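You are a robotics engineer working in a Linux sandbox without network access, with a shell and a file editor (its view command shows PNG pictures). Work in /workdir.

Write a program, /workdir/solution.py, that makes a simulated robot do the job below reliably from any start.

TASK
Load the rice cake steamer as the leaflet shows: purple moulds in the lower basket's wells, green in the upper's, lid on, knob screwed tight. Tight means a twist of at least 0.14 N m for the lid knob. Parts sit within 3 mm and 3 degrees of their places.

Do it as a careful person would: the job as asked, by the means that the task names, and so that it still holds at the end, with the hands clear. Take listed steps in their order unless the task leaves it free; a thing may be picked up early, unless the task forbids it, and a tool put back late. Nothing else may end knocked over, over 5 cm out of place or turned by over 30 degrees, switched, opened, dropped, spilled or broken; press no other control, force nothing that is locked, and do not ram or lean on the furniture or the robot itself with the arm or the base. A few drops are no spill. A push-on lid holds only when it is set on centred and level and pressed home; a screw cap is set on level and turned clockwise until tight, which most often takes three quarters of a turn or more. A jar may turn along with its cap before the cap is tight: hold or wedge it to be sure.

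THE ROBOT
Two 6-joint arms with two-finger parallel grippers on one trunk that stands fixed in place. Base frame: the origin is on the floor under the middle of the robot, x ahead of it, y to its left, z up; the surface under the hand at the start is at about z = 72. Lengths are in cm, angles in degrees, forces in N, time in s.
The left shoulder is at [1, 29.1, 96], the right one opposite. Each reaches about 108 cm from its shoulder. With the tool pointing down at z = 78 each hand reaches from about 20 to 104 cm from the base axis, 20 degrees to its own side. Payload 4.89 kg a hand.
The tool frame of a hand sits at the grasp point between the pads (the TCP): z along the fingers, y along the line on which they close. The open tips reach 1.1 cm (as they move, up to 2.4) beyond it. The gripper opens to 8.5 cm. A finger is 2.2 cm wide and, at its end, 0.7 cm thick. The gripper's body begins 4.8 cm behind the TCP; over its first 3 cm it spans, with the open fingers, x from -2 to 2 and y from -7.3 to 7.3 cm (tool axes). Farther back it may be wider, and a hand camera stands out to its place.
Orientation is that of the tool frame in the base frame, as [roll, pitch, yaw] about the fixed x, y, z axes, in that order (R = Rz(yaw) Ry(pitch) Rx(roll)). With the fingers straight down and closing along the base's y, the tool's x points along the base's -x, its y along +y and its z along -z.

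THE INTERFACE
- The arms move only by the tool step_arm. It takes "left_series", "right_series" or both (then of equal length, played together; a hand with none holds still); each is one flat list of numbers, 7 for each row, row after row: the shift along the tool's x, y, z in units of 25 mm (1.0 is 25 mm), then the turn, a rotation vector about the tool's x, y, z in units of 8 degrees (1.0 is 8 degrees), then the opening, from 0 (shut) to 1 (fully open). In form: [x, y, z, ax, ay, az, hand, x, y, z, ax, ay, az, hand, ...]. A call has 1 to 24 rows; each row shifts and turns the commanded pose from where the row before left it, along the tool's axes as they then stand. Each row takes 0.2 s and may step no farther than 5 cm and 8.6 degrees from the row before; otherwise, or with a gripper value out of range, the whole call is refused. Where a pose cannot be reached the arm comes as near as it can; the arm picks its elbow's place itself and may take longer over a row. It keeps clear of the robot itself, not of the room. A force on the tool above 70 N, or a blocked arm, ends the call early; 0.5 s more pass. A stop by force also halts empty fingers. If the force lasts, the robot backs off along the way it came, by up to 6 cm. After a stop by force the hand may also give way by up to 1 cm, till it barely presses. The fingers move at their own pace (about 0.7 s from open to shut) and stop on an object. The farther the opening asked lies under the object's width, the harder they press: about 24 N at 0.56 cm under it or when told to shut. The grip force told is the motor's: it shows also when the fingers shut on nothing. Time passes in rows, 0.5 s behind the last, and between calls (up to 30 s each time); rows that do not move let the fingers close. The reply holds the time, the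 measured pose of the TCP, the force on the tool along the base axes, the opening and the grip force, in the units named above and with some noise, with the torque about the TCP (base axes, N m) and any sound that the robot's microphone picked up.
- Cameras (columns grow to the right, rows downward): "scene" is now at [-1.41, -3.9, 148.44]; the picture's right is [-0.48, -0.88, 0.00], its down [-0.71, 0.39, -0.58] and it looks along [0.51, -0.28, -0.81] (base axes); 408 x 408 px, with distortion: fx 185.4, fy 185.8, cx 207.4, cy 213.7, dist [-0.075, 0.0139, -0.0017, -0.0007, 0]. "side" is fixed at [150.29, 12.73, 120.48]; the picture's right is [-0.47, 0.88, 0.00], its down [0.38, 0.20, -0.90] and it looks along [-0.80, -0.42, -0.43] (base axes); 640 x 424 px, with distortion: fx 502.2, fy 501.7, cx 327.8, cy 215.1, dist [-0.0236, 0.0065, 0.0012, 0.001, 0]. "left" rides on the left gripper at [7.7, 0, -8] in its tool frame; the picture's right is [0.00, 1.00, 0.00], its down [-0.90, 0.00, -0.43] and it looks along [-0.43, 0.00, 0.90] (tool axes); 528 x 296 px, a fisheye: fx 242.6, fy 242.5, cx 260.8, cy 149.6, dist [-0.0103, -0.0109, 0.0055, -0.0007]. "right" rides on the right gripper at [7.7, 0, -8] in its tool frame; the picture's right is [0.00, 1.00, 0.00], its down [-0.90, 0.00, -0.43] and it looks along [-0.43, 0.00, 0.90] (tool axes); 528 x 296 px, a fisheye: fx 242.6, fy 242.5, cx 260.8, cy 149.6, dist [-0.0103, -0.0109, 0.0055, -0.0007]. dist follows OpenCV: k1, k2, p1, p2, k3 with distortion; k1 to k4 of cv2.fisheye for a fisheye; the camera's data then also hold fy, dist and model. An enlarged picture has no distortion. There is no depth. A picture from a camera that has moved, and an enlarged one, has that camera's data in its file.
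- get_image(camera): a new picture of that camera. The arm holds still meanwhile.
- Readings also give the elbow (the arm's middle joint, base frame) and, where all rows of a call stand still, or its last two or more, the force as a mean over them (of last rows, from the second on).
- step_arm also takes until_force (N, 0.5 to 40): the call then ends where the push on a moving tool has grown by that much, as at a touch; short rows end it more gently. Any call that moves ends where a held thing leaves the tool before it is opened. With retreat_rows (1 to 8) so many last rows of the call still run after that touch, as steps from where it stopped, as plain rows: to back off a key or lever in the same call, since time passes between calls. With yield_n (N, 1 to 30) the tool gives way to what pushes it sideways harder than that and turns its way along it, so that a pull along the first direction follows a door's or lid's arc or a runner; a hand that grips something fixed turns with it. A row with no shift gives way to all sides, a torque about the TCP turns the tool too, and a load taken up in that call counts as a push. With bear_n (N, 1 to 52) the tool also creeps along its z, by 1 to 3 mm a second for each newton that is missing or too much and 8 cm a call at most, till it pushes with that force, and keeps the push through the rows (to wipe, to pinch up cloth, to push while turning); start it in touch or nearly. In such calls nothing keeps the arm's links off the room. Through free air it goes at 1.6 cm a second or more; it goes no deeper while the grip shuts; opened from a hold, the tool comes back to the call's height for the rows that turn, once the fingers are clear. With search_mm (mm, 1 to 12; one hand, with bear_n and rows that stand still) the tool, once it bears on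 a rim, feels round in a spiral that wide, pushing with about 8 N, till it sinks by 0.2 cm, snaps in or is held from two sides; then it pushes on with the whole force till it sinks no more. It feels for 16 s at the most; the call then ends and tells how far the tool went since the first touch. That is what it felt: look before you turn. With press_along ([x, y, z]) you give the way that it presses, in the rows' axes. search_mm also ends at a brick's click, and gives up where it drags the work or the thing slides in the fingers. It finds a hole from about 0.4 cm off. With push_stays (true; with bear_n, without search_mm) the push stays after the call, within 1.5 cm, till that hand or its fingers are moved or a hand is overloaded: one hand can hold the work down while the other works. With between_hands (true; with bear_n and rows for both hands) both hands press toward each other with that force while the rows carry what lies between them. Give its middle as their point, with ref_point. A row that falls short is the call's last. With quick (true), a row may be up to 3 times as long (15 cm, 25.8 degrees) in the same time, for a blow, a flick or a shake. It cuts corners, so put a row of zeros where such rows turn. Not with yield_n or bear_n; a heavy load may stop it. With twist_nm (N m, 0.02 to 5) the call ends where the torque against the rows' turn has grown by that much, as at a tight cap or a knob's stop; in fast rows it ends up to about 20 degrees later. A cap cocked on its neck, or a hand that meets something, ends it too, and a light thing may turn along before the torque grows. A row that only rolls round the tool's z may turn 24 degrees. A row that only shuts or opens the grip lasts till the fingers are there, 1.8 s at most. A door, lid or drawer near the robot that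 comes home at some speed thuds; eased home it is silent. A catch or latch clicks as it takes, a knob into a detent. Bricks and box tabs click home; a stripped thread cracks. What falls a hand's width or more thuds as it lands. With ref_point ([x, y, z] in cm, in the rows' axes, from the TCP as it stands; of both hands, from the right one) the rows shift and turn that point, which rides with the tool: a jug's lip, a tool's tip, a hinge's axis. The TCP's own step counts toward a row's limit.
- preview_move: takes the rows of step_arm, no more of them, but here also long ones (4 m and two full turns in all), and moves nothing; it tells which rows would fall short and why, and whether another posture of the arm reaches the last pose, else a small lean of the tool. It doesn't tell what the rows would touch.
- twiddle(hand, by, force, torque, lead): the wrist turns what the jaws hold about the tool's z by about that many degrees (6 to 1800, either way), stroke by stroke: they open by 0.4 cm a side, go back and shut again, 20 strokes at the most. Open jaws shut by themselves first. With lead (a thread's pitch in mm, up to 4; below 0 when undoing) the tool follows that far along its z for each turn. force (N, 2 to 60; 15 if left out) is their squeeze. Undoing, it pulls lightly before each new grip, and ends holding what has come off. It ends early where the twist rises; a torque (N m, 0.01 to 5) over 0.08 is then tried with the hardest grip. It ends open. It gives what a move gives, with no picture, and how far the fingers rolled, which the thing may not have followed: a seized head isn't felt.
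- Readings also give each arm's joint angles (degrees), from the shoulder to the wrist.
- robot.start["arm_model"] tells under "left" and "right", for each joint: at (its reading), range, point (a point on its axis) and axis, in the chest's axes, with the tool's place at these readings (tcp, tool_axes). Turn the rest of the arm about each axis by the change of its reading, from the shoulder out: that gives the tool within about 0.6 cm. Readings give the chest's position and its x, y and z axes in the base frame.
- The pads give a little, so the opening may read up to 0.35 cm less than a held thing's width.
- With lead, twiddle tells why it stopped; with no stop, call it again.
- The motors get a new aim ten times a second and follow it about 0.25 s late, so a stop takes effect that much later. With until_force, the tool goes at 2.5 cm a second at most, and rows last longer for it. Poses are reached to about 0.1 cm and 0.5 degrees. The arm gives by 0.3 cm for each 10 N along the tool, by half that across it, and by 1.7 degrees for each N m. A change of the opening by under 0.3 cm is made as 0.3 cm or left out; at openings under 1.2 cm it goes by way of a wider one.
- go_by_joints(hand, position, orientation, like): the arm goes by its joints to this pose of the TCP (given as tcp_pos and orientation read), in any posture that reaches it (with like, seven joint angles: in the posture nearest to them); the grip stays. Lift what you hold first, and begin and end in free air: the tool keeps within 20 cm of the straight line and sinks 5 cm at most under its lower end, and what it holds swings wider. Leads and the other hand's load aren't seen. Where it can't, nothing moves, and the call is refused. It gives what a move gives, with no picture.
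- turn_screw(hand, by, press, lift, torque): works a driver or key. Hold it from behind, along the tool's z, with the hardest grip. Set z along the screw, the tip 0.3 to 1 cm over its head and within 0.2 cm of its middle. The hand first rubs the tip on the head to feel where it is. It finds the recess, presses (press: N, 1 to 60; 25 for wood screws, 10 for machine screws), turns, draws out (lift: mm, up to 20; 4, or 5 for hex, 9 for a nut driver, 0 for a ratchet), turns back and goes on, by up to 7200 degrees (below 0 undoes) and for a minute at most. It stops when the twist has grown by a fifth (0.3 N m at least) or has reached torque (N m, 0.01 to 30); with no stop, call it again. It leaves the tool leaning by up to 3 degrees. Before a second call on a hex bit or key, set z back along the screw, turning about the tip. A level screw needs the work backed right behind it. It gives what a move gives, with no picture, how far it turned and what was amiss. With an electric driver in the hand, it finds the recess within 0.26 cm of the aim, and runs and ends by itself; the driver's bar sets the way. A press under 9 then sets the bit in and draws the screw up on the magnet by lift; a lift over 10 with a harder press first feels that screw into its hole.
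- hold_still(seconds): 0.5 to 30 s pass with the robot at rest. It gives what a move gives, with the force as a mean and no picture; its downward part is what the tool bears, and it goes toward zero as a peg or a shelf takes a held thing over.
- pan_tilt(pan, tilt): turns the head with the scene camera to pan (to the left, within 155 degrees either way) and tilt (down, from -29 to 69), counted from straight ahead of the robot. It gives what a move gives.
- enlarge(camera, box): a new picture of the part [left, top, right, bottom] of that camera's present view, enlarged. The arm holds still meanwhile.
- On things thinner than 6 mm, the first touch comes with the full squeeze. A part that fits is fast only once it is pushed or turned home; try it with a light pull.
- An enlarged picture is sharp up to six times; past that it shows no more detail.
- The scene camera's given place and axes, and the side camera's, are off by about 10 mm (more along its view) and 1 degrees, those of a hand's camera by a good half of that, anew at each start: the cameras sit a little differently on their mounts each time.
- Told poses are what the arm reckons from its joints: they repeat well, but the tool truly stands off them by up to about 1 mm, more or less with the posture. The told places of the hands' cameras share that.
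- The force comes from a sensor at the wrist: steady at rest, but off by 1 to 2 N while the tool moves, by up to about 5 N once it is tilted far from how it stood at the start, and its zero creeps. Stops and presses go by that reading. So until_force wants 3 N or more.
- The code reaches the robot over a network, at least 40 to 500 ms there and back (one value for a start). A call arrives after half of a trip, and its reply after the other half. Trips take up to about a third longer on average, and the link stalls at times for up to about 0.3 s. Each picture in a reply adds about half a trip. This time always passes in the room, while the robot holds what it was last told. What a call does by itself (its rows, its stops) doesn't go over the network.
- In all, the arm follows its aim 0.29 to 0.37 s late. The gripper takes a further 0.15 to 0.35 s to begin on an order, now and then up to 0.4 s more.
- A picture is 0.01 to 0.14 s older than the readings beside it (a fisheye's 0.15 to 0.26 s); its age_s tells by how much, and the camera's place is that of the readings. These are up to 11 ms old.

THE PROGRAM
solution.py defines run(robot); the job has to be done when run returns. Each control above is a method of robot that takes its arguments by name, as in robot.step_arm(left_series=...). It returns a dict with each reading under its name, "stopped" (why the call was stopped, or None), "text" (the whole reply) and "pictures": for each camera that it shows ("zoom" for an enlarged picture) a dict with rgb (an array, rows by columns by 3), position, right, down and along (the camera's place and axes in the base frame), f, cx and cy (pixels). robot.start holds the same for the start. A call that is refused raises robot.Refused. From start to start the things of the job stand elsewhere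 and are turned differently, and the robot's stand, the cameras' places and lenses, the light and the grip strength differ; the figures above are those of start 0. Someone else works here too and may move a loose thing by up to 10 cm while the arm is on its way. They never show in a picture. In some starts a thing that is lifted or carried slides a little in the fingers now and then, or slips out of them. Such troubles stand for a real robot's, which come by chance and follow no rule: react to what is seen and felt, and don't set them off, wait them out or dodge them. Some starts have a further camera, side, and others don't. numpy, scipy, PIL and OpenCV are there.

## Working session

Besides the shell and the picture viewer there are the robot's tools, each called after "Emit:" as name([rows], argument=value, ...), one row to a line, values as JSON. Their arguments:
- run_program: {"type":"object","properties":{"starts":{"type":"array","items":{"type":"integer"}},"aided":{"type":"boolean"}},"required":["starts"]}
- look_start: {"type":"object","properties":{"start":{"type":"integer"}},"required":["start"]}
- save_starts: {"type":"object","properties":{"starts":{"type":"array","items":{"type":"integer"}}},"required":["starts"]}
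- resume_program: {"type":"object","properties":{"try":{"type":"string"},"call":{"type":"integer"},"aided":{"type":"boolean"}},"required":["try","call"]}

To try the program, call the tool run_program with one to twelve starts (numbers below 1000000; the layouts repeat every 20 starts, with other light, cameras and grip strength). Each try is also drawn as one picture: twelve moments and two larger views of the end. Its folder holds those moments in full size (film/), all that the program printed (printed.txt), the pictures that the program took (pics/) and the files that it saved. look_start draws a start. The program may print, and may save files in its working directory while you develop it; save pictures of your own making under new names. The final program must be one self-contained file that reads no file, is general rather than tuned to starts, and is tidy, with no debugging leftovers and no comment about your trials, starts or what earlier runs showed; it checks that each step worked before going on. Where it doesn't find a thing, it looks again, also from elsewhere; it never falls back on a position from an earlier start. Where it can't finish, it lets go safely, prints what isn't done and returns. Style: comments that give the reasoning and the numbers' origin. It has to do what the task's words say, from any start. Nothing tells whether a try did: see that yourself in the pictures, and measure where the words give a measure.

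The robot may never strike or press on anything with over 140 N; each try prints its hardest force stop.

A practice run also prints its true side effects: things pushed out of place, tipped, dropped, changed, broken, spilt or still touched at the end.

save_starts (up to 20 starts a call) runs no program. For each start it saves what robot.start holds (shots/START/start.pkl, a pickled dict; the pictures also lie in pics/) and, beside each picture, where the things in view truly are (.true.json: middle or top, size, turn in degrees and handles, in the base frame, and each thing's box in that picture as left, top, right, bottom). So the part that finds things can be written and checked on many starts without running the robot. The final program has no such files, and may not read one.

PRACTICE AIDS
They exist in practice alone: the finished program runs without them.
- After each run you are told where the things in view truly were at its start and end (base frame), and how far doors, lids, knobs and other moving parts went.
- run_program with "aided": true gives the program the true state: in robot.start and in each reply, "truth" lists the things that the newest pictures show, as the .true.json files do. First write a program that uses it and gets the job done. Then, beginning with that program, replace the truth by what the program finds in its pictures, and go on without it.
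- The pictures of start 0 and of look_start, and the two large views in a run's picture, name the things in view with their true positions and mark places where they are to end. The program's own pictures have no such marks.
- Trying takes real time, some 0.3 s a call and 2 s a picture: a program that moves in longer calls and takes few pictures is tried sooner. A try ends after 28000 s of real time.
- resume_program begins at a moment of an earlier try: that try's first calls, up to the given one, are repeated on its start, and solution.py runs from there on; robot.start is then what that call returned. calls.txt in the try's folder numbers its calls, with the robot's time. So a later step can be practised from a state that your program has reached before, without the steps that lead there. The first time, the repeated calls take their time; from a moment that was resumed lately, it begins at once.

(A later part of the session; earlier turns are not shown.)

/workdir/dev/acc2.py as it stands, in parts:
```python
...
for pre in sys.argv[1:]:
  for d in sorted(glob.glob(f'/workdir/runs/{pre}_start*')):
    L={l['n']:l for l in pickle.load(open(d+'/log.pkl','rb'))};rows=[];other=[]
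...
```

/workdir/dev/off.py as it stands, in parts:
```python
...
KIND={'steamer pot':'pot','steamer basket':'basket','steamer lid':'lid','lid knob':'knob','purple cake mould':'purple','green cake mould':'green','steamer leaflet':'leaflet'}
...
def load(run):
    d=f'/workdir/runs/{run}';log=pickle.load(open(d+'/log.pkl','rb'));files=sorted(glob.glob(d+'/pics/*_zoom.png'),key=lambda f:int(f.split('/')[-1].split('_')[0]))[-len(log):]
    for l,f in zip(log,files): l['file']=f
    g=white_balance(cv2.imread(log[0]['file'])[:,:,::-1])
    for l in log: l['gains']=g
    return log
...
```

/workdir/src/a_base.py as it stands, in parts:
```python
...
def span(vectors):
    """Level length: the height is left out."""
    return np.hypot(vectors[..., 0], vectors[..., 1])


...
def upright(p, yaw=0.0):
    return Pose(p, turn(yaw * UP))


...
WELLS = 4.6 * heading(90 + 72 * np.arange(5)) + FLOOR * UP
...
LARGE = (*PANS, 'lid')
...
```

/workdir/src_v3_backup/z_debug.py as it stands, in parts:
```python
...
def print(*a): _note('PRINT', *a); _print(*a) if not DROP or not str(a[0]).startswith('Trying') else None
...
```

Emit:
run_program(starts=[300,301,302,303,304,305,306,307,308,309])

```text
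start 300: the program ran to its end; ended at 668 s after 306 calls; force stops 0; side effects: none; picture: runs/042_start300/film.png
truly, at the start (base frame, cm): steamer pot middle [72.0, -32.7, 74.7], turned -180.0 degrees; steamer basket middle [96.0, -35.2, 74.4], turned 146.0 degrees; purple cake mould middle [84.6, -13.7, 73.4], turned 46.0 degrees; purple cake mould middle [92.3, -18.3, 73.4], turned 155.0 degrees; purple cake mould middle [61.3, -17.7, 73.4], turned -158.0 degrees; purple cake mould middle [70.8, -12.0, 73.4], turned -73.0 degrees; purple cake mould middle [54.3, -18.4, 73.4], turned -86.0 degrees; steamer basket middle [47.6, -35.7, 74.4], turned -145.0 degrees; green cake mould middle [53.9, -12.3, 73.4], turned -174.0 degrees; green cake mould middle [74.6, -20.5, 73.4], turned 90.0 degrees; green cake mould middle [29.7, -17.2, 73.4], turned 1.0 degrees; green cake mould middle [35.8, -14.7, 73.4], turned 57.0 degrees; green cake mould middle [45.4, -12.4, 73.4], turned -64.0 degrees; steamer lid middle [107.1, -18.5, 73.9], turned 176.0 degrees; lid knob middle [43.6, -53.0, 73.4], turned 131.0 degrees; steamer leaflet middle [73.2, -54.2, 85.3], turned 180.0 degrees
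truly, at the end (base frame, cm): steamer pot middle [72.0, -32.7, 74.7], turned 180.0 degrees; steamer basket middle [72.1, -32.6, 79.1], turned -180.0 degrees; purple cake mould middle [76.6, -34.0, 78.5], turned -44.0 degrees; purple cake mould middle [72.2, -37.2, 78.5], turned -156.0 degrees; purple cake mould middle [69.3, -28.8, 78.5], turned -88.0 degrees; purple cake mould middle [74.8, -28.8, 78.5], turned -13.0 degrees; purple cake mould middle [67.8, -34.0, 78.5], turned 164.0 degrees; steamer basket middle [72.0, -32.7, 83.2], turned -180.0 degrees; green cake mould middle [76.5, -34.3, 82.6], turned -74.0 degrees; green cake mould middle [72.0, -37.5, 82.6], turned 80.0 degrees; green cake mould middle [67.7, -34.1, 82.6], turned -126.0 degrees; green cake mould middle [69.2, -28.9, 82.6], turned 117.0 degrees; green cake mould middle [74.8, -28.9, 82.6], turned 6.0 degrees; steamer lid middle [72.0, -32.7, 86.8], turned 168.0 degrees; lid knob middle [72.0, -32.7, 89.1], turned 31.0 degrees; steamer leaflet middle [73.2, -54.2, 85.3], turned 180.0 degrees
The knob is tight at 0.24 N m.
The steamer is loaded and closed.

start 301: the program ran to its end; ended at 749 s after 374 calls; force stops 0; side effects: none; picture: runs/042_start301/film.png
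truly, at the start (base frame, cm): steamer pot middle [72.0, -32.7, 74.7], turned -180.0 degrees; steamer basket middle [95.5, -35.7, 74.4], turned 140.0 degrees; purple cake mould middle [62.0, -12.8, 73.4], turned 79.0 degrees; purple cake mould middle [78.5, -13.0, 73.4], turned -64.0 degrees; purple cake mould middle [94.4, -12.8, 73.4], turned -48.0 degrees; purple cake mould middle [68.3, -18.7, 73.4], turned -180.0 degrees; purple cake mould middle [55.5, -13.1, 73.4], turned -83.0 degrees; steamer basket middle [48.4, -32.8, 74.4], turned -149.0 degrees; green cake mould middle [29.9, -16.9, 73.4], turned 10.0 degrees; green cake mould middle [78.0, -19.3, 73.4], turned 97.0 degrees; green cake mould middle [30.3, -38.1, 73.4], turned -104.0 degrees; green cake mould middle [46.3, -11.9, 73.4], turned -9.0 degrees; green cake mould middle [30.1, -31.0, 73.4], turned -36.0 degrees; steamer lid middle [109.2, -20.0, 73.9], turned -179.0 degrees; lid knob middle [37.3, -15.2, 73.4], turned -79.0 degrees; steamer leaflet middle [72.0, -53.8, 85.3], turned -180.0 degrees
truly, at the end (base frame, cm): steamer pot middle [72.0, -32.7, 74.7], turned 180.0 degrees; steamer basket middle [72.1, -32.7, 79.1], turned 180.0 degrees; purple cake mould middle [69.4, -29.0, 78.5], turned 129.0 degrees; purple cake mould middle [76.6, -34.2, 78.5], turned -174.0 degrees; purple cake mould middle [72.2, -37.3, 78.5], turned 2.0 degrees; purple cake mould middle [74.8, -29.1, 78.5], turned 110.0 degrees; purple cake mould middle [67.8, -34.1, 78.5], turned 147.0 degrees; steamer basket middle [72.0, -32.8, 83.2], turned 180.0 degrees; green cake mould middle [74.7, -29.0, 82.6], turned -99.0 degrees; green cake mould middle [72.0, -37.4, 82.6], turned 76.0 degrees; green cake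 mould middle [67.6, -34.2, 82.6], turned -75.0 degrees; green cake mould middle [76.4, -34.3, 82.6], turned 50.0 degrees; green cake mould middle [69.4, -29.1, 82.6], turned 24.0 degrees; steamer lid middle [72.0, -32.8, 86.8], turned 180.0 degrees; lid knob middle [72.0, -32.8, 89.1], turned -155.0 degrees; steamer leaflet middle [72.0, -53.8, 85.3], turned -180.0 degrees
Trying again: the fingers missed the purple mould.
Trying again: the basket slipped from the fingers.
The knob is tight at 0.22 N m.
The steamer is loaded and closed.

start 302: the program ran to its end; ended at 813 s after 345 calls; force stops 0; side effects: none; picture: runs/042_start302/film.png
truly, at the start (base frame, cm): steamer pot middle [72.0, -32.7, 74.7], turned -180.0 degrees; steamer basket middle [96.6, -34.9, 74.4], turned 146.0 degrees; purple cake mould middle [78.3, -17.5, 73.4], turned 80.0 degrees; purple cake mould middle [84.6, -17.4, 73.4], turned 78.0 degrees; purple cake mould middle [96.2, -11.1, 73.4], turned -146.0 degrees; purple cake mould middle [70.5, -18.5, 73.4], turned -167.0 degrees; purple cake mould middle [86.1, -10.3, 73.4], turned -97.0 degrees; steamer basket middle [48.5, -35.9, 74.4], turned -142.0 degrees; green cake mould middle [53.5, -15.7, 73.4], turned 17.0 degrees; green cake mould middle [63.1, -11.9, 73.4], turned -48.0 degrees; green cake mould middle [34.1, -18.0, 73.4], turned -13.0 degrees; green cake mould middle [33.1, -54.5, 73.4], turned -32.0 degrees; green cake mould middle [70.4, -11.6, 73.4], turned -17.0 degrees; steamer lid middle [109.2, -17.6, 73.9], turned 178.0 degrees; lid knob middle [30.9, -25.0, 73.4], turned 139.0 degrees; steamer leaflet middle [72.0, -53.8, 85.3], turned -180.0 degrees
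truly, at the end (base frame, cm): steamer pot middle [72.1, -32.7, 74.7], turned 180.0 degrees; steamer basket middle [72.2, -32.7, 79.1], turned 180.0 degrees; purple cake mould middle [69.6, -28.9, 78.5], turned 20.0 degrees; purple cake mould middle [75.0, -28.9, 78.5], turned 138.0 degrees; purple cake mould middle [72.3, -37.4, 78.5], turned 114.0 degrees; purple cake mould middle [67.8, -34.1, 78.5], turned -87.0 degrees; purple cake mould middle [76.7, -34.2, 78.5], turned -47.0 degrees; steamer basket middle [72.2, -32.7, 83.2], turned 180.0 degrees; green cake mould middle [75.0, -28.9, 82.6], turned 77.0 degrees; green cake mould middle [76.7, -34.2, 82.6], turned -80.0 degrees; green cake mould middle [69.6, -29.0, 82.6], turned -122.0 degrees; green cake mould middle [67.8, -34.2, 82.6], turned 58.0 degrees; green cake mould middle [72.2, -37.4, 82.6], turned -47.0 degrees; steamer lid middle [72.2, -32.8, 86.8], turned -176.0 degrees; lid knob middle [72.2, -32.8, 89.1], turned 65.0 degrees; steamer leaflet middle [72.0, -53.8, 85.3], turned -180.0 degrees
Trying again: the fingers missed the green mould.
The knob is tight at 0.24 N m.
The steamer is loaded and closed.

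start 303: the program ran to its end; ended at 684 s after 329 calls; force stops 0; side effects: none; picture: runs/042_start303/film.png
truly, at the start (base frame, cm): steamer pot middle [72.0, -32.7, 74.7], turned -180.0 degrees; steamer basket middle [95.2, -35.9, 74.4], turned 142.0 degrees; purple cake mould middle [87.8, -12.6, 73.4], turned -118.0 degrees; purple cake mould middle [90.0, -18.9, 73.4], turned 180.0 degrees; purple cake mould middle [59.0, -11.8, 73.4], turned -173.0 degrees; purple cake mould middle [67.1, -11.7, 73.4], turned 172.0 degrees; purple cake mould middle [72.7, -19.3, 73.4], turned 172.0 degrees; steamer basket middle [47.7, -35.5, 74.4], turned -147.0 degrees; green cake mould middle [39.3, -13.9, 73.4], turned 130.0 degrees; green cake mould middle [55.1, -18.2, 73.4], turned -47.0 degrees; green cake mould middle [30.0, -22.8, 73.4], turned -15.0 degrees; green cake mould middle [30.7, -33.1, 73.4], turned 175.0 degrees; green cake mould middle [74.7, -11.4, 73.4], turned 165.0 degrees; steamer lid middle [108.7, -17.7, 73.9], turned 178.0 degrees; lid knob middle [45.8, -14.9, 73.4], turned -131.0 degrees; steamer leaflet middle [77.7, -54.7, 85.3], turned -180.0 degrees
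truly, at the end (base frame, cm): steamer pot middle [72.0, -32.7, 74.7], turned 180.0 degrees; steamer basket middle [72.1, -32.6, 79.1], turned 180.0 degrees; purple cake mould middle [76.5, -34.1, 78.5], turned 142.0 degrees; purple cake mould middle [72.1, -37.2, 78.5], turned -160.0 degrees; purple cake mould middle [67.8, -34.1, 78.5], turned -124.0 degrees; purple cake mould middle [69.5, -28.9, 78.5], turned -118.0 degrees; purple cake mould middle [74.7, -29.0, 78.5], turned 132.0 degrees; steamer basket middle [72.0, -32.7, 83.2], turned 180.0 degrees; green cake mould middle [74.8, -28.9, 82.6], turned -160.0 degrees; green cake mould middle [76.5, -34.2, 82.6], turned 13.0 degrees; green cake mould middle [69.3, -28.9, 82.6], turned 44.0 degrees; green cake mould middle [67.6, -34.1, 82.6], turned -175.0 degrees; green cake mould middle [72.1, -37.5, 82.6], turned 134.0 degrees; steamer lid middle [72.1, -32.6, 86.8], turned 177.0 degrees; lid knob middle [72.1, -32.6, 89.1], turned 156.0 degrees; steamer leaflet middle [77.7, -54.7, 85.3], turned -180.0 degrees
The knob is tight at 0.25 N m.
The steamer is loaded and closed.

start 304: the program ran to its end; ended at 597 s after 321 calls; force stops 0; side effects: none; picture: runs/042_start304/film.png
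truly, at the start (base frame, cm): steamer pot middle [72.0, -32.7, 74.7], turned -180.0 degrees; steamer basket middle [96.5, -35.2, 74.4], turned 140.0 degrees; purple cake mould middle [72.6, -12.1, 73.4], turned -112.0 degrees; purple cake mould middle [93.3, -16.4, 73.4], turned 138.0 degrees; purple cake mould middle [75.7, -19.2, 73.4], turned -58.0 degrees; purple cake mould middle [84.5, -12.8, 73.4], turned -98.0 degrees; purple cake mould middle [55.5, -15.8, 73.4], turned -162.0 degrees; steamer basket middle [48.5, -35.9, 74.4], turned -142.0 degrees; green cake mould middle [30.9, -14.0, 73.4], turned 138.0 degrees; green cake mould middle [62.2, -12.6, 73.4], turned 119.0 degrees; green cake mould middle [43.5, -18.0, 73.4], turned 152.0 degrees; green cake mould middle [30.7, -32.2, 73.4], turned -80.0 degrees; green cake mould middle [39.2, -10.8, 73.4], turned 150.0 degrees; steamer lid middle [107.2, -19.7, 73.9], turned -180.0 degrees; lid knob middle [28.9, -23.8, 73.4], turned -107.0 degrees; steamer leaflet middle [72.0, -53.8, 85.3], turned -180.0 degrees
truly, at the end (base frame, cm): steamer pot middle [72.0, -32.7, 74.7], turned 180.0 degrees; steamer basket middle [72.1, -32.7, 79.1], turned -180.0 degrees; purple cake mould middle [69.5, -29.0, 78.5], turned -51.0 degrees; purple cake mould middle [72.2, -37.3, 78.5], turned 158.0 degrees; purple cake mould middle [74.9, -29.0, 78.5], turned -88.0 degrees; purple cake mould middle [76.6, -34.2, 78.5], turned 159.0 degrees; purple cake mould middle [67.7, -34.2, 78.5], turned 75.0 degrees; steamer basket middle [72.1, -32.7, 83.2], turned -180.0 degrees; green cake mould middle [74.8, -29.0, 82.6], turned 48.0 degrees; green cake mould middle [72.1, -37.4, 82.6], turned 89.0 degrees; green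 cake mould middle [76.6, -34.1, 82.6], turned 114.0 degrees; green cake mould middle [67.7, -34.1, 82.6], turned -34.0 degrees; green cake mould middle [69.5, -28.9, 82.6], turned -151.0 degrees; steamer lid middle [72.3, -32.7, 86.8], turned 176.0 degrees; lid knob middle [72.3, -32.7, 89.1], turned -166.0 degrees; steamer leaflet middle [72.0, -53.8, 85.3], turned -180.0 degrees
Trying again: the fingers missed the green mould.
The knob is tight at 0.24 N m.
The steamer is loaded and closed.

start 305: the program ran to its end; ended at 677 s after 306 calls; force stops 0; side effects: none; picture: runs/042_start305/film.png
truly, at the start (base frame, cm): steamer pot middle [72.0, -32.7, 74.7], turned -180.0 degrees; steamer basket middle [96.8, -35.6, 74.4], turned 142.0 degrees; purple cake mould middle [78.9, -18.2, 73.4], turned -84.0 degrees; purple cake mould middle [89.4, -13.5, 73.4], turned -162.0 degrees; purple cake mould middle [56.5, -12.5, 73.4], turned 155.0 degrees; purple cake mould middle [64.3, -17.7, 73.4], turned -121.0 degrees; purple cake mould middle [71.7, -12.0, 73.4], turned -63.0 degrees; steamer basket middle [48.5, -35.9, 74.4], turned -142.0 degrees; green cake mould middle [40.2, -17.2, 73.4], turned 98.0 degrees; green cake mould middle [40.1, -8.2, 73.4], turned -75.0 degrees; green cake mould middle [49.6, -11.3, 73.4], turned 1.0 degrees; green cake mould middle [31.2, -18.4, 73.4], turned -69.0 degrees; green cake mould middle [47.9, -17.3, 73.4], turned -160.0 degrees; steamer lid middle [107.3, -18.1, 73.9], turned 176.0 degrees; lid knob middle [31.3, -39.3, 73.4], turned -170.0 degrees; steamer leaflet middle [72.5, -54.4, 85.3], turned -180.0 degrees
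truly, at the end (base frame, cm): steamer pot middle [72.0, -32.7, 74.7], turned 180.0 degrees; steamer basket middle [72.1, -32.7, 79.1], turned 180.0 degrees; purple cake mould middle [76.6, -34.1, 78.5], turned 156.0 degrees; purple cake mould middle [72.1, -37.3, 78.5], turned -153.0 degrees; purple cake mould middle [67.8, -34.0, 78.5], turned 25.0 degrees; purple cake mould middle [69.4, -28.9, 78.5], turned -52.0 degrees; purple cake mould middle [74.9, -28.9, 78.5], turned -4.0 degrees; steamer basket middle [72.1, -32.8, 83.2], turned 180.0 degrees; green cake mould middle [69.5, -29.1, 82.6], turned -12.0 degrees; green cake mould middle [74.9, -29.0, 82.6], turned -25.0 degrees; green cake mould middle [72.1, -37.5, 82.6], turned 41.0 degrees; green cake mould middle [67.8, -34.3, 82.6], turned -18.0 degrees; green cake mould middle [76.6, -34.3, 82.6], turned -80.0 degrees; steamer lid middle [72.1, -32.8, 86.8], turned 171.0 degrees; lid knob middle [72.1, -32.8, 89.1], turned 126.0 degrees; steamer leaflet middle [72.5, -54.4, 85.3], turned -180.0 degrees
The knob is tight at 0.22 N m.
The steamer is loaded and closed.

start 306: the program ran to its end; ended at 776 s after 347 calls; force stops 0; side effects: none; picture: runs/042_start306/film.png
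truly, at the start (base frame, cm): steamer pot middle [72.0, -32.7, 74.7], turned -180.0 degrees; steamer basket middle [95.2, -35.9, 74.4], turned 142.0 degrees; purple cake mould middle [74.0, -11.0, 73.4], turned -30.0 degrees; purple cake mould middle [88.6, -19.0, 73.4], turned -10.0 degrees; purple cake mould middle [80.7, -14.4, 73.4], turned 167.0 degrees; purple cake mould middle [95.2, -15.7, 73.4], turned -27.0 degrees; purple cake mould middle [64.7, -17.2, 73.4], turned -166.0 degrees; steamer basket middle [48.5, -35.9, 74.4], turned -142.0 degrees; green cake mould middle [37.0, -12.9, 73.4], turned 130.0 degrees; green cake mould middle [67.2, -9.9, 73.4], turned 55.0 degrees; green cake mould middle [28.7, -12.9, 73.4], turned -55.0 degrees; green cake mould middle [56.5, -18.0, 73.4], turned 146.0 degrees; green cake mould middle [71.2, -19.3, 73.4], turned 11.0 degrees; steamer lid middle [108.9, -18.6, 73.9], turned -176.0 degrees; lid knob middle [29.8, -27.6, 73.4], turned 126.0 degrees; steamer leaflet middle [72.5, -54.2, 85.3], turned 179.0 degrees
truly, at the end (base frame, cm): steamer pot middle [72.1, -32.7, 74.7], turned 180.0 degrees; steamer basket middle [72.0, -32.7, 79.1], turned 180.0 degrees; purple cake mould middle [69.3, -29.0, 78.5], turned 30.0 degrees; purple cake mould middle [76.5, -34.2, 78.5], turned -120.0 degrees; purple cake mould middle [74.8, -29.0, 78.5], turned 57.0 degrees; purple cake mould middle [72.0, -37.3, 78.5], turned 33.0 degrees; purple cake mould middle [67.6, -34.1, 78.5], turned -116.0 degrees; steamer basket middle [72.0, -32.6, 83.2], turned 180.0 degrees; green cake mould middle [69.3, -28.9, 82.6], turned 10.0 degrees; green cake mould middle [72.0, -37.3, 82.6], turned 25.0 degrees; green cake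 mould middle [67.6, -33.9, 82.6], turned -57.0 degrees; green cake mould middle [74.7, -28.9, 82.6], turned -134.0 degrees; green cake mould middle [76.4, -34.0, 82.6], turned 91.0 degrees; steamer lid middle [72.1, -32.7, 86.8], turned -174.0 degrees; lid knob middle [72.1, -32.7, 89.1], turned 50.0 degrees; steamer leaflet middle [72.5, -54.2, 85.3], turned 179.0 degrees
Trying again: the fingers missed the green mould.
The knob is tight at 0.25 N m.
The steamer is loaded and closed.

start 307: the program ran to its end; ended at 732 s after 322 calls; force stops 0; side effects: none; picture: runs/042_start307/film.png
truly, at the start (base frame, cm): steamer pot middle [72.0, -32.7, 74.7], turned -180.0 degrees; steamer basket middle [96.6, -35.6, 74.4], turned 148.0 degrees; purple cake mould middle [86.2, -18.1, 73.4], turned 166.0 degrees; purple cake mould middle [76.0, -11.1, 73.4], turned -61.0 degrees; purple cake mould middle [67.5, -13.6, 73.4], turned -123.0 degrees; purple cake mould middle [76.4, -19.9, 73.4], turned -121.0 degrees; purple cake mould middle [57.6, -15.9, 73.4], turned -132.0 degrees; steamer basket middle [48.5, -35.9, 74.4], turned -142.0 degrees; green cake mould middle [36.6, -10.4, 73.4], turned -49.0 degrees; green cake mould middle [30.5, -42.1, 73.4], turned -156.0 degrees; green cake mould middle [43.7, -14.2, 73.4], turned -117.0 degrees; green cake mould middle [29.1, -10.6, 73.4], turned -126.0 degrees; green cake mould middle [49.9, -13.0, 73.4], turned 177.0 degrees; steamer lid middle [105.6, -18.5, 73.9], turned -180.0 degrees; lid knob middle [29.9, -34.4, 73.4], turned 0.0 degrees; steamer leaflet middle [72.0, -53.8, 85.3], turned -180.0 degrees
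truly, at the end (base frame, cm): steamer pot middle [72.0, -32.7, 74.7], turned 180.0 degrees; steamer basket middle [72.1, -32.6, 79.1], turned 180.0 degrees; purple cake mould middle [72.2, -37.2, 78.5], turned -144.0 degrees; purple cake mould middle [76.6, -34.0, 78.5], turned -161.0 degrees; purple cake mould middle [69.4, -28.8, 78.5], turned -63.0 degrees; purple cake mould middle [74.9, -28.8, 78.5], turned -121.0 degrees; purple cake mould middle [67.8, -34.0, 78.5], turned 98.0 degrees; steamer basket middle [72.1, -32.6, 83.2], turned 180.0 degrees; green cake mould middle [74.9, -28.9, 82.6], turned 1.0 degrees; green cake mould middle [67.7, -34.1, 82.6], turned -146.0 degrees; green cake mould middle [76.6, -34.1, 82.6], turned 142.0 degrees; green cake mould middle [69.4, -28.8, 82.6], turned -66.0 degrees; green cake mould middle [72.1, -37.3, 82.6], turned -142.0 degrees; steamer lid middle [72.1, -32.6, 86.8], turned 174.0 degrees; lid knob middle [72.1, -32.6, 89.1], turned -75.0 degrees; steamer leaflet middle [72.0, -53.8, 85.3], turned -180.0 degrees
Trying again: the fingers missed the green mould.
The knob is tight at 0.22 N m.
The steamer is loaded and closed.

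start 308: the program ran to its end; ended at 676 s after 305 calls; force stops 0; side effects: none; picture: runs/042_start308/film.png
truly, at the start (base frame, cm): steamer pot middle [72.0, -32.7, 74.7], turned -180.0 degrees; steamer basket middle [98.7, -34.3, 74.4], turned 135.0 degrees; purple cake mould middle [81.8, -14.7, 73.4], turned 81.0 degrees; purple cake mould middle [75.3, -11.1, 73.4], turned -10.0 degrees; purple cake mould middle [93.7, -14.9, 73.4], turned -21.0 degrees; purple cake mould middle [74.8, -18.5, 73.4], turned 72.0 degrees; purple cake mould middle [39.3, -10.5, 73.4], turned 12.0 degrees; steamer basket middle [46.3, -32.7, 74.4], turned -153.0 degrees; green cake mould middle [26.5, -17.9, 73.4], turned 111.0 degrees; green cake mould middle [67.7, -18.4, 73.4], turned 85.0 degrees; green cake mould middle [49.4, -12.5, 73.4], turned 111.0 degrees; green cake mould middle [26.5, -32.4, 73.4], turned -149.0 degrees; green cake mould middle [27.5, -10.4, 73.4], turned 156.0 degrees; steamer lid middle [107.2, -19.6, 73.9], turned -180.0 degrees; lid knob middle [29.2, -25.1, 73.4], turned 125.0 degrees; steamer leaflet middle [72.0, -53.8, 85.3], turned -180.0 degrees
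truly, at the end (base frame, cm): steamer pot middle [72.1, -32.7, 74.7], turned 180.0 degrees; steamer basket middle [72.1, -32.7, 79.1], turned 180.0 degrees; purple cake mould middle [76.6, -34.2, 78.5], turned 140.0 degrees; purple cake mould middle [74.9, -28.9, 78.5], turned 59.0 degrees; purple cake mould middle [72.1, -37.4, 78.5], turned -81.0 degrees; purple cake mould middle [69.5, -29.0, 78.5], turned 102.0 degrees; purple cake mould middle [67.8, -34.1, 78.5], turned 54.0 degrees; steamer basket middle [72.0, -32.7, 83.2], turned 179.0 degrees; green cake mould middle [69.4, -28.8, 82.6], turned -180.0 degrees; green cake mould middle [72.0, -37.4, 82.6], turned 24.0 degrees; green cake mould middle [76.5, -34.2, 82.6], turned 170.0 degrees; green cake mould middle [67.6, -34.1, 82.6], turned -180.0 degrees; green cake mould middle [74.9, -28.9, 82.6], turned -155.0 degrees; steamer lid middle [72.0, -32.7, 86.8], turned 174.0 degrees; lid knob middle [72.0, -32.7, 89.1], turned 51.0 degrees; steamer leaflet middle [72.0, -53.8, 85.3], turned -180.0 degrees
The knob is tight at 0.24 N m.
The steamer is loaded and closed.

start 309: the program ran to its end; ended at 707 s after 372 calls; force stops 0; side effects: none; picture: runs/042_start309/film.png
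truly, at the start (base frame, cm): steamer pot middle [72.0, -27.7, 74.7], turned -180.0 degrees; steamer basket middle [98.1, -30.6, 74.4], turned 140.0 degrees; purple cake mould middle [88.7, -12.9, 73.4], turned 74.0 degrees; purple cake mould middle [72.5, -11.2, 73.4], turned 82.0 degrees; purple cake mould middle [55.0, -13.0, 73.4], turned 16.0 degrees; purple cake mould middle [78.8, -10.1, 73.4], turned 94.0 degrees; purple cake mould middle [62.3, -14.2, 73.4], turned 174.0 degrees; steamer basket middle [48.5, -30.9, 74.4], turned -142.0 degrees; green cake mould middle [35.0, -10.0, 73.4], turned -18.0 degrees; green cake mould middle [42.2, -12.9, 73.4], turned 45.0 degrees; green cake mould middle [65.6, -7.3, 73.4], turned 29.0 degrees; green cake mould middle [28.3, -8.3, 73.4], turned -25.0 degrees; green cake mould middle [57.1, -6.3, 73.4], turned 168.0 degrees; steamer lid middle [107.6, -13.4, 73.9], turned -176.0 degrees; lid knob middle [31.0, -34.0, 73.4], turned -133.0 degrees; steamer leaflet middle [72.0, -48.9, 85.3], turned -180.0 degrees
truly, at the end (base frame, cm): steamer pot middle [72.0, -27.7, 74.7], turned 180.0 degrees; steamer basket middle [72.1, -27.7, 79.1], turned 180.0 degrees; purple cake mould middle [72.1, -32.4, 78.5], turned 44.0 degrees; purple cake mould middle [74.9, -23.8, 78.5], turned 139.0 degrees; purple cake mould middle [67.7, -29.1, 78.5], turned -104.0 degrees; purple cake mould middle [76.5, -29.2, 78.5], turned 124.0 degrees; purple cake mould middle [69.4, -23.9, 78.5], turned -106.0 degrees; steamer basket middle [72.0, -27.7, 83.2], turned 180.0 degrees; green cake mould middle [69.3, -24.0, 82.6], turned -99.0 degrees; green cake mould middle [74.8, -23.9, 82.6], turned 105.0 degrees; green cake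 mould middle [72.0, -32.4, 82.6], turned -1.0 degrees; green cake mould middle [67.7, -29.2, 82.6], turned 14.0 degrees; green cake mould middle [76.5, -29.2, 82.6], turned 38.0 degrees; steamer lid middle [72.1, -27.7, 86.8], turned -170.0 degrees; lid knob middle [72.1, -27.7, 89.1], turned 168.0 degrees; steamer leaflet middle [72.0, -48.9, 85.3], turned -180.0 degrees
Trying again: the fingers missed the green mould.
Trying again: the lid slipped from the fingers.
The knob is tight at 0.25 N m.
The steamer is loaded and closed.
```

```bash
cd /workdir; cp solution.py dev/final_v1.py; ls runs/042_start304; ls runs/042_start304/pics | head -4; cat runs/042_start304/printed.txt
```

```text
calls.txt
film
film.png
pics
printed.txt
solution.py
000_left.json
000_left.png
000_right.json
000_right.png
Trying again: the fingers missed the green mould.
The knob is tight at 0.24 N m.
The steamer is loaded and closed.
```

View /workdir/runs/042_start301/film.png

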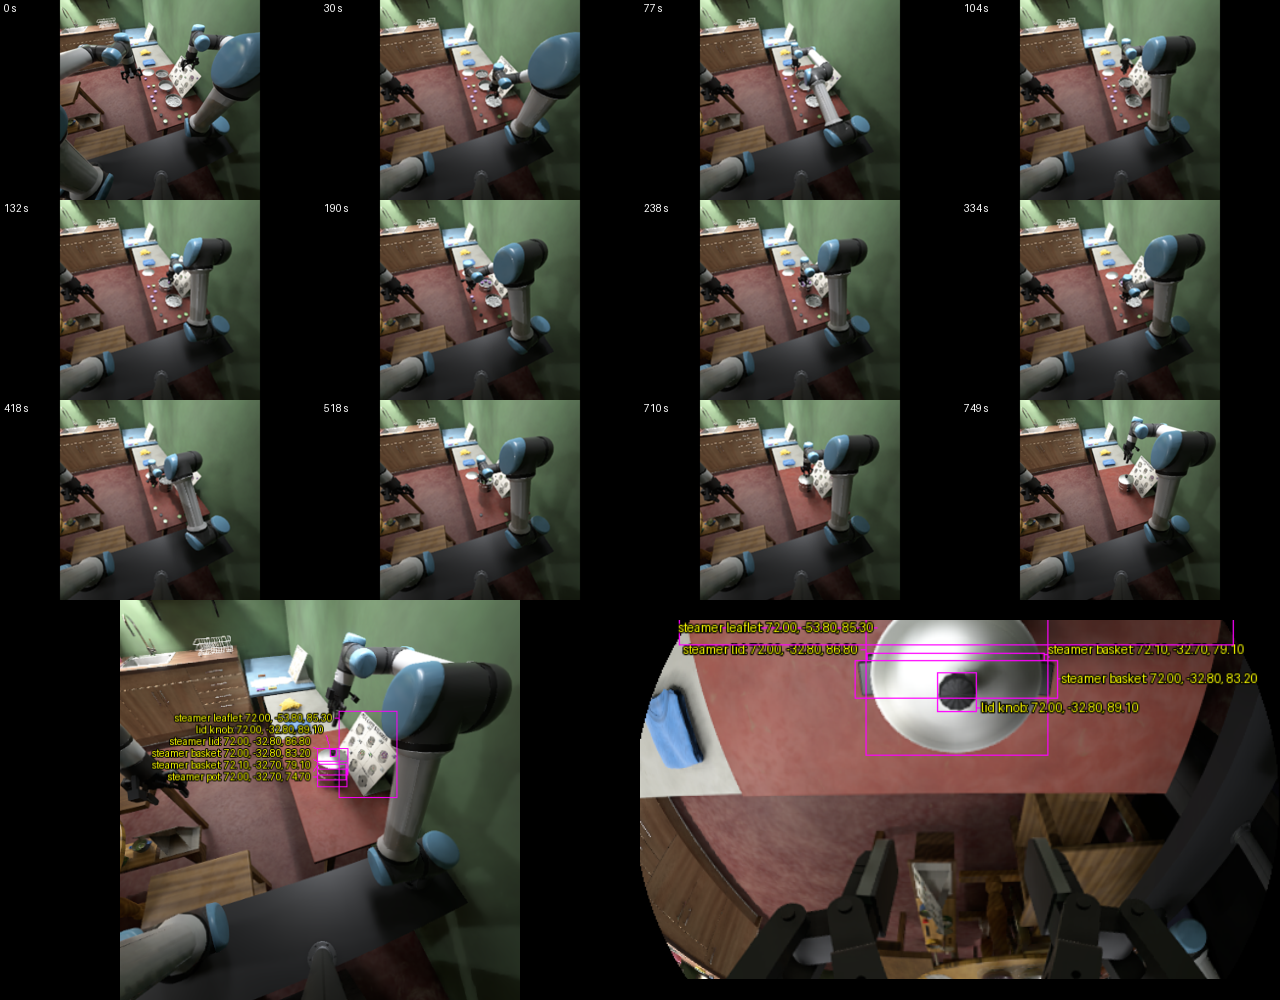

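```bash
cd /workdir/dev; cat > miss.py <<'E'
import sys,json,glob,re,cv2,numpy as np
ims=[]
for run in sys.argv[1:]:
    d='/workdir/runs/'+run
    P=[]
    for f in sorted(glob.glob(d+'/pics/*.json')):
        if 'zoom' in f or 'enlarge' in f:
            j=json.load(open(f));P.append((f,j))
    fs=[j['f'] for _,j in P];wide=min(fs)
    # a hover picture (zoomed), then a wide one from high up, then three zoomed ones
    for i in range(12,len(P)-4):
        z=[x>wide*1.3 for x in fs[i:i+5]]
        if z==[True,False,True,True,True] and P[i+1][1]['position'][2]>100:
            (f0,a),(f1,b)=P[i],P[i+1]
            ray=np.array(a['along']);p=np.array(a['position']);spot=p+ray*(73.5-p[2])/ray[2]
            q=spot-np.array(b['position']);u=b['f']*(q@b['right'])/(q@b['along'])+b['cx'];v=b['f']*(q@b['down'])/(q@b['along'])+b['cy']
            A=cv2.imread(f0[:-5]+'.png');B=cv2.imread(f1[:-5]+'.png');cv2.circle(B,(int(u),int(v)),int(b['f']*2.4/(q@b['along'])),(0,255,255),3)
            A,B=[cv2.resize(x,(220,220),interpolation=cv2.INTER_AREA) for x in (A,B)];cv2.putText(A,run[-3:],(3,20),0,.7,(0,255,255),2)
            ims.append(np.vstack([A,B]));print(run,f0[-16:],spot.round(1));break
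cv2.imwrite('../m.png',np.hstack(ims))
E
ls ../runs/042_start304/pics | sed -n 9,12p; python3 miss.py 042_start301 042_start302 042_start304 042_start306 042_start307 042_start309
```

```text
003_zoom.json
003_zoom.png
006_zoom.json
006_zoom.pngTraceback (most recent call last):
  File "/workdir/dev/miss.py", line 20, in <module>
    cv2.imwrite('../m.png',np.hstack(ims))
                           ~~~~~~~~~^^^^^
    return _nx.concatenate(arrs, 1, dtype=dtype, casting=casting)
           ~~~~~~~~~~~~~~~^^^^^^^^^^^^^^^^^^^^^^^^^^^^^^^^^^^^^^^
ValueError: need at least one array to concatenate
```

```bash
cd /workdir/dev; python3 - <<'E'
import json,glob
for f in sorted(glob.glob('/workdir/runs/042_start301/pics/*zoom.json'))[14:30]:
    j=json.load(open(f));print(f[-13:-10],round(j['f']),round(j['position'][2]),end=' | ')
E
```

```text
056 312 102 | 058 619 91 | 067 312 95 | 068 1086 95 | 077 643 92 | 086 312 95 | 087 1078 95 | 095 643 92 | 103 312 95 | 104 1081 95 | 113 642 92 | 122 312 109 | 124 866 93 | 126 873 93 | 129 873 93 | 131 646 92 | 
```

```bash
cd /workdir/dev; sed -i 's/x>wide\*1.3/x>400/' miss.py; python3 miss.py 042_start301 042_start302 042_start304 042_start306 042_start307 042_start309
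```

```text
042_start301 cs/113_zoom.json [ 61.4 -13.8  73.5]
042_start302 cs/140_zoom.json [ 70.5 -33.2  73.5]
042_start304 cs/189_zoom.json [ 39.9 -11.7  73.5]
042_start306 cs/140_zoom.json [ 70.1 -33.1  73.5]
042_start307 cs/193_zoom.json [ 43.8 -15.1  73.5]
042_start309 cs/137_zoom.json [ 70.2 -28.2  73.5]
```

View /workdir/m.png

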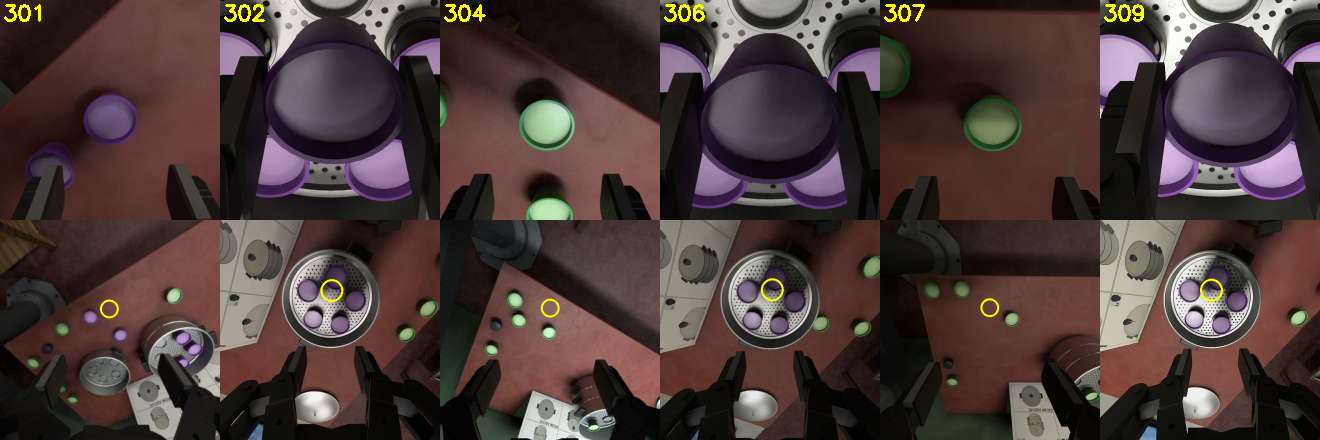

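```bash
cd /workdir/dev; sed -i "s/and P\[i+1\]\[1\]\['position'\]\[2\]>100:/and P[i+1][1]['position'][2]>100 and 500<fs[i]<800 and P[i][1]['position'][2]<94:/" miss.py; python3 miss.py 042_start302 042_start306 042_start309
```

```text
042_start302 cs/220_zoom.json [ 63.7 -13.   73.5]
042_start309 cs/217_zoom.json [57.6 -7.5 73.5]
```

View /workdir/m.png

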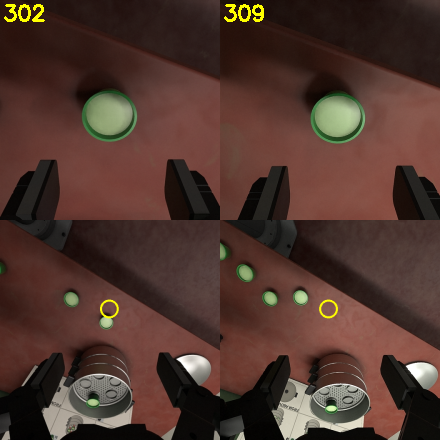

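```bash
cd /workdir/dev; cat > acc3.py <<'E'
# error of the model's pot axis by stage (common-mode arm error removed), and true pot-relative end offsets
from off import *
rows=[];ends=[]
for pre in sys.argv[1:]:
  for d in sorted(glob.glob(f'/workdir/runs/{pre}_start*')):
    try: S=[l for l in pickle.load(open(d+'/log.pkl','rb')) if l['truth']]
    except: continue
    def get(l,kind,z): return [t for t in l['truth'] if KIND.get(t['name'])==kind and abs(t['centre'][2]-z)<.35]
    def seq(kind,z,n=1): return [(l,get(l,kind,z)) for l in S if len(get(l,kind,z))>=n]
    pot,b1,b2,lid,kn=seq('pot',74.7),seq('basket',79.1),seq('basket',83.2),seq('lid',86.8),seq('knob',89.1)
    if not kn: continue
    c=lambda t:np.array(t['centre'][:2]);p1=c(pot[-1][1][0])
    def at(sq,n): return [x for x in sq if x[0]['n']<=n][-1][1]
    def model(l,i): return [p[1][:2] for p in l['parts'] if p[3] and p[0] in LARGE][i]
    def nst(l): return len([p for p in l['parts'] if p[3] and p[0] in LARGE])
    # mean error of the top part in the model, by stage
    E=[np.mean([model(l,-1)-c(at(sq,l['n'])[0]) for l in S if nst(l)==k+1 and l['n']>=sq[0][0]['n'] and (k or l['n']>=b1[0][0]['n']-8)],axis=0) for k,sq in enumerate((pot,b1,b2,lid))]
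    common=(E[1]+E[2])/2
    P=[np.mean([model(l,0)-c(at(pot,l['n'])[0]) for l in S if nst(l)==k+1 and (k or l['n']>=b1[0][0]['n']-8)],axis=0)-common for k in range(4)]
    placed=[c(sq[0][1][0])-c(at(pot,sq[0][0]['n'])[0]) for sq in (b1,b2,lid)]
    end=[c(sq[-1][1][0])-p1 for sq in (b1,b2,lid)]
    W=upright(np.r_[p1,0],pot[-1][1][0]['yaw'])(WELLS)[:,:2]
    def w(sq,bs):
        l,ms=sq[-1];move=c(bs[-1][1][0])-c(at(bs,l['n'])[0])
        return np.array([c(m)+move-W[np.linalg.norm(W-c(m),axis=1).argmin()] for m in ms])
    wp,wg=w(seq('purple',78.5,5),b1),w(seq('green',82.6,5),b2)
    rows.append(np.r_[common,E[0]-common,E[3]-common,np.ravel(P),np.ravel(placed),np.ravel(end),wp.mean(0)-end[0],wg.mean(0)-end[1],wp.std(0),wg.std(0)])
    ends.append([*[np.linalg.norm(e) for e in end],span(wp).max(),span(wg).max()])
rows=np.array(rows);ends=np.array(ends)
for i,k in enumerate('common|pot fit|lid fit|axis@pot|axis@b1|axis@b2|axis@lid|placed b1|placed b2|placed lid|end b1|end b2|end lid|purple in well|green in well|purple sd|green sd'.split('|')):
    print(f'{k:15s}',rows[:,2*i:2*i+2].mean(0).round(2),rows[:,2*i:2*i+2].std(0).round(2))
print(len(ends),'over .3',(ends>.305).sum(0),(ends.max(1)>.305).sum(),'over .25',(ends.max(1)>.25).sum())
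E
python3 acc3.py 038 039 040 041
```

```text
common          [-0.01 -0.01] [0.05 0.05]
pot fit         [0.01 0.02] [0.03 0.03]
lid fit         [-0.01  0.01] [0.03 0.04]
axis@pot        [0.01 0.02] [0.03 0.03]
axis@b1         [0.   0.02] [0.03 0.03]
axis@b2         [-0.01  0.03] [0.05 0.05]
axis@lid        [0.   0.03] [0.06 0.06]
placed b1       [0.05 0.05] [0.05 0.05]
placed b2       [ 0.01 -0.01] [0.09 0.09]
placed lid      [-0.02  0.02] [0.09 0.09]
end b1          [0.06 0.05] [0.06 0.06]
end b2          [0.02 0.01] [0.09 0.1 ]
end lid         [0.02 0.  ] [0.11 0.1 ]
purple in well  [0.05 0.  ] [0.04 0.04]
green in well   [0.04 0.01] [0.04 0.04]
purple sd       [0.05 0.05] [0.02 0.02]
green sd        [0.06 0.06] [0.02 0.02]
36 over .3 [0 1 1 3 7] 9 over .25 18
```

```bash
cd /workdir; md5sum solution.py dev/final_v1.py; wc -l src/*.py; cat dev/build.sh; cat dev/acc3.py
```

```text
84332819b13ffa03812cb5934e995d72  solution.py
84332819b13ffa03812cb5934e995d72  dev/final_v1.py
   238 src/a_base.py
   528 src/b_vision.py
   334 src/c_arm.py
   396 src/d_scout.py
   285 src/e_handler.py
   263 src/f_job.py
    78 src/z_debug.py
  2122 total
#!/bin/bash
# build.sh [final]
cd /workdir/src
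if [ "$1" = final ]; then cat [a-y]_*.py | grep -v '^ *_note(' > ../solution.py; else cat [a-z]_*.py > ../solution.py; fi
python3 -c "import ast;ast.parse(open('/workdir/solution.py').read())" && wc -l ../solution.py
# error of the model's pot axis by stage (common-mode arm error removed), and true pot-relative end offsets
from off import *
rows=[];ends=[]
for pre in sys.argv[1:]:
  for d in sorted(glob.glob(f'/workdir/runs/{pre}_start*')):
    try: S=[l for l in pickle.load(open(d+'/log.pkl','rb')) if l['truth']]
    except: continue
    def get(l,kind,z): return [t for t in l['truth'] if KIND.get(t['name'])==kind and abs(t['centre'][2]-z)<.35]
    def seq(kind,z,n=1): return [(l,get(l,kind,z)) for l in S if len(get(l,kind,z))>=n]
    pot,b1,b2,lid,kn=seq('pot',74.7),seq('basket',79.1),seq('basket',83.2),seq('lid',86.8),seq('knob',89.1)
    if not kn: continue
    c=lambda t:np.array(t['centre'][:2]);p1=c(pot[-1][1][0])
    def at(sq,n): return [x for x in sq if x[0]['n']<=n][-1][1]
    def model(l,i): return [p[1][:2] for p in l['parts'] if p[3] and p[0] in LARGE][i]
    def nst(l): return len([p for p in l['parts'] if p[3] and p[0] in LARGE])
    # mean error of the top part in the model, by stage
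    E=[np.mean([model(l,-1)-c(at(sq,l['n'])[0]) for l in S if nst(l)==k+1 and l['n']>=sq[0][0]['n'] and (k or l['n']>=b1[0][0]['n']-8)],axis=0) for k,sq in enumerate((pot,b1,b2,lid))]
    common=(E[1]+E[2])/2
    P=[np.mean([model(l,0)-c(at(pot,l['n'])[0]) for l in S if nst(l)==k+1 and (k or l['n']>=b1[0][0]['n']-8)],axis=0)-common for k in range(4)]
    placed=[c(sq[0][1][0])-c(at(pot,sq[0][0]['n'])[0]) for sq in (b1,b2,lid)]
    end=[c(sq[-1][1][0])-p1 for sq in (b1,b2,lid)]
    W=upright(np.r_[p1,0],pot[-1][1][0]['yaw'])(WELLS)[:,:2]
    def w(sq,bs):
        l,ms=sq[-1];move=c(bs[-1][1][0])-c(at(bs,l['n'])[0])
        return np.array([c(m)+move-W[np.linalg.norm(W-c(m),axis=1).argmin()] for m in ms])
    wp,wg=w(seq('purple',78.5,5),b1),w(seq('green',82.6,5),b2)
    rows.append(np.r_[common,E[0]-common,E[3]-common,np.ravel(P),np.ravel(placed),np.ravel(end),wp.mean(0)-end[0],wg.mean(0)-end[1],wp.std(0),wg.std(0)])
    ends.append([*[np.linalg.norm(e) for e in end],span(wp).max(),span(wg).max()])
rows=np.array(rows);ends=np.array(ends)
for i,k in enumerate('common|pot fit|lid fit|axis@pot|axis@b1|axis@b2|axis@lid|placed b1|placed b2|placed lid|end b1|end b2|end lid|purple in well|green in well|purple sd|green sd'.split('|')):
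    print(f'{k:15s}',rows[:,2*i:2*i+2].mean(0).round(2),rows[:,2*i:2*i+2].std(0).round(2))
print(len(ends),'over .3',(ends>.305).sum(0),(ends.max(1)>.305).sum(),'over .25',(ends.max(1)>.25).sum())
```

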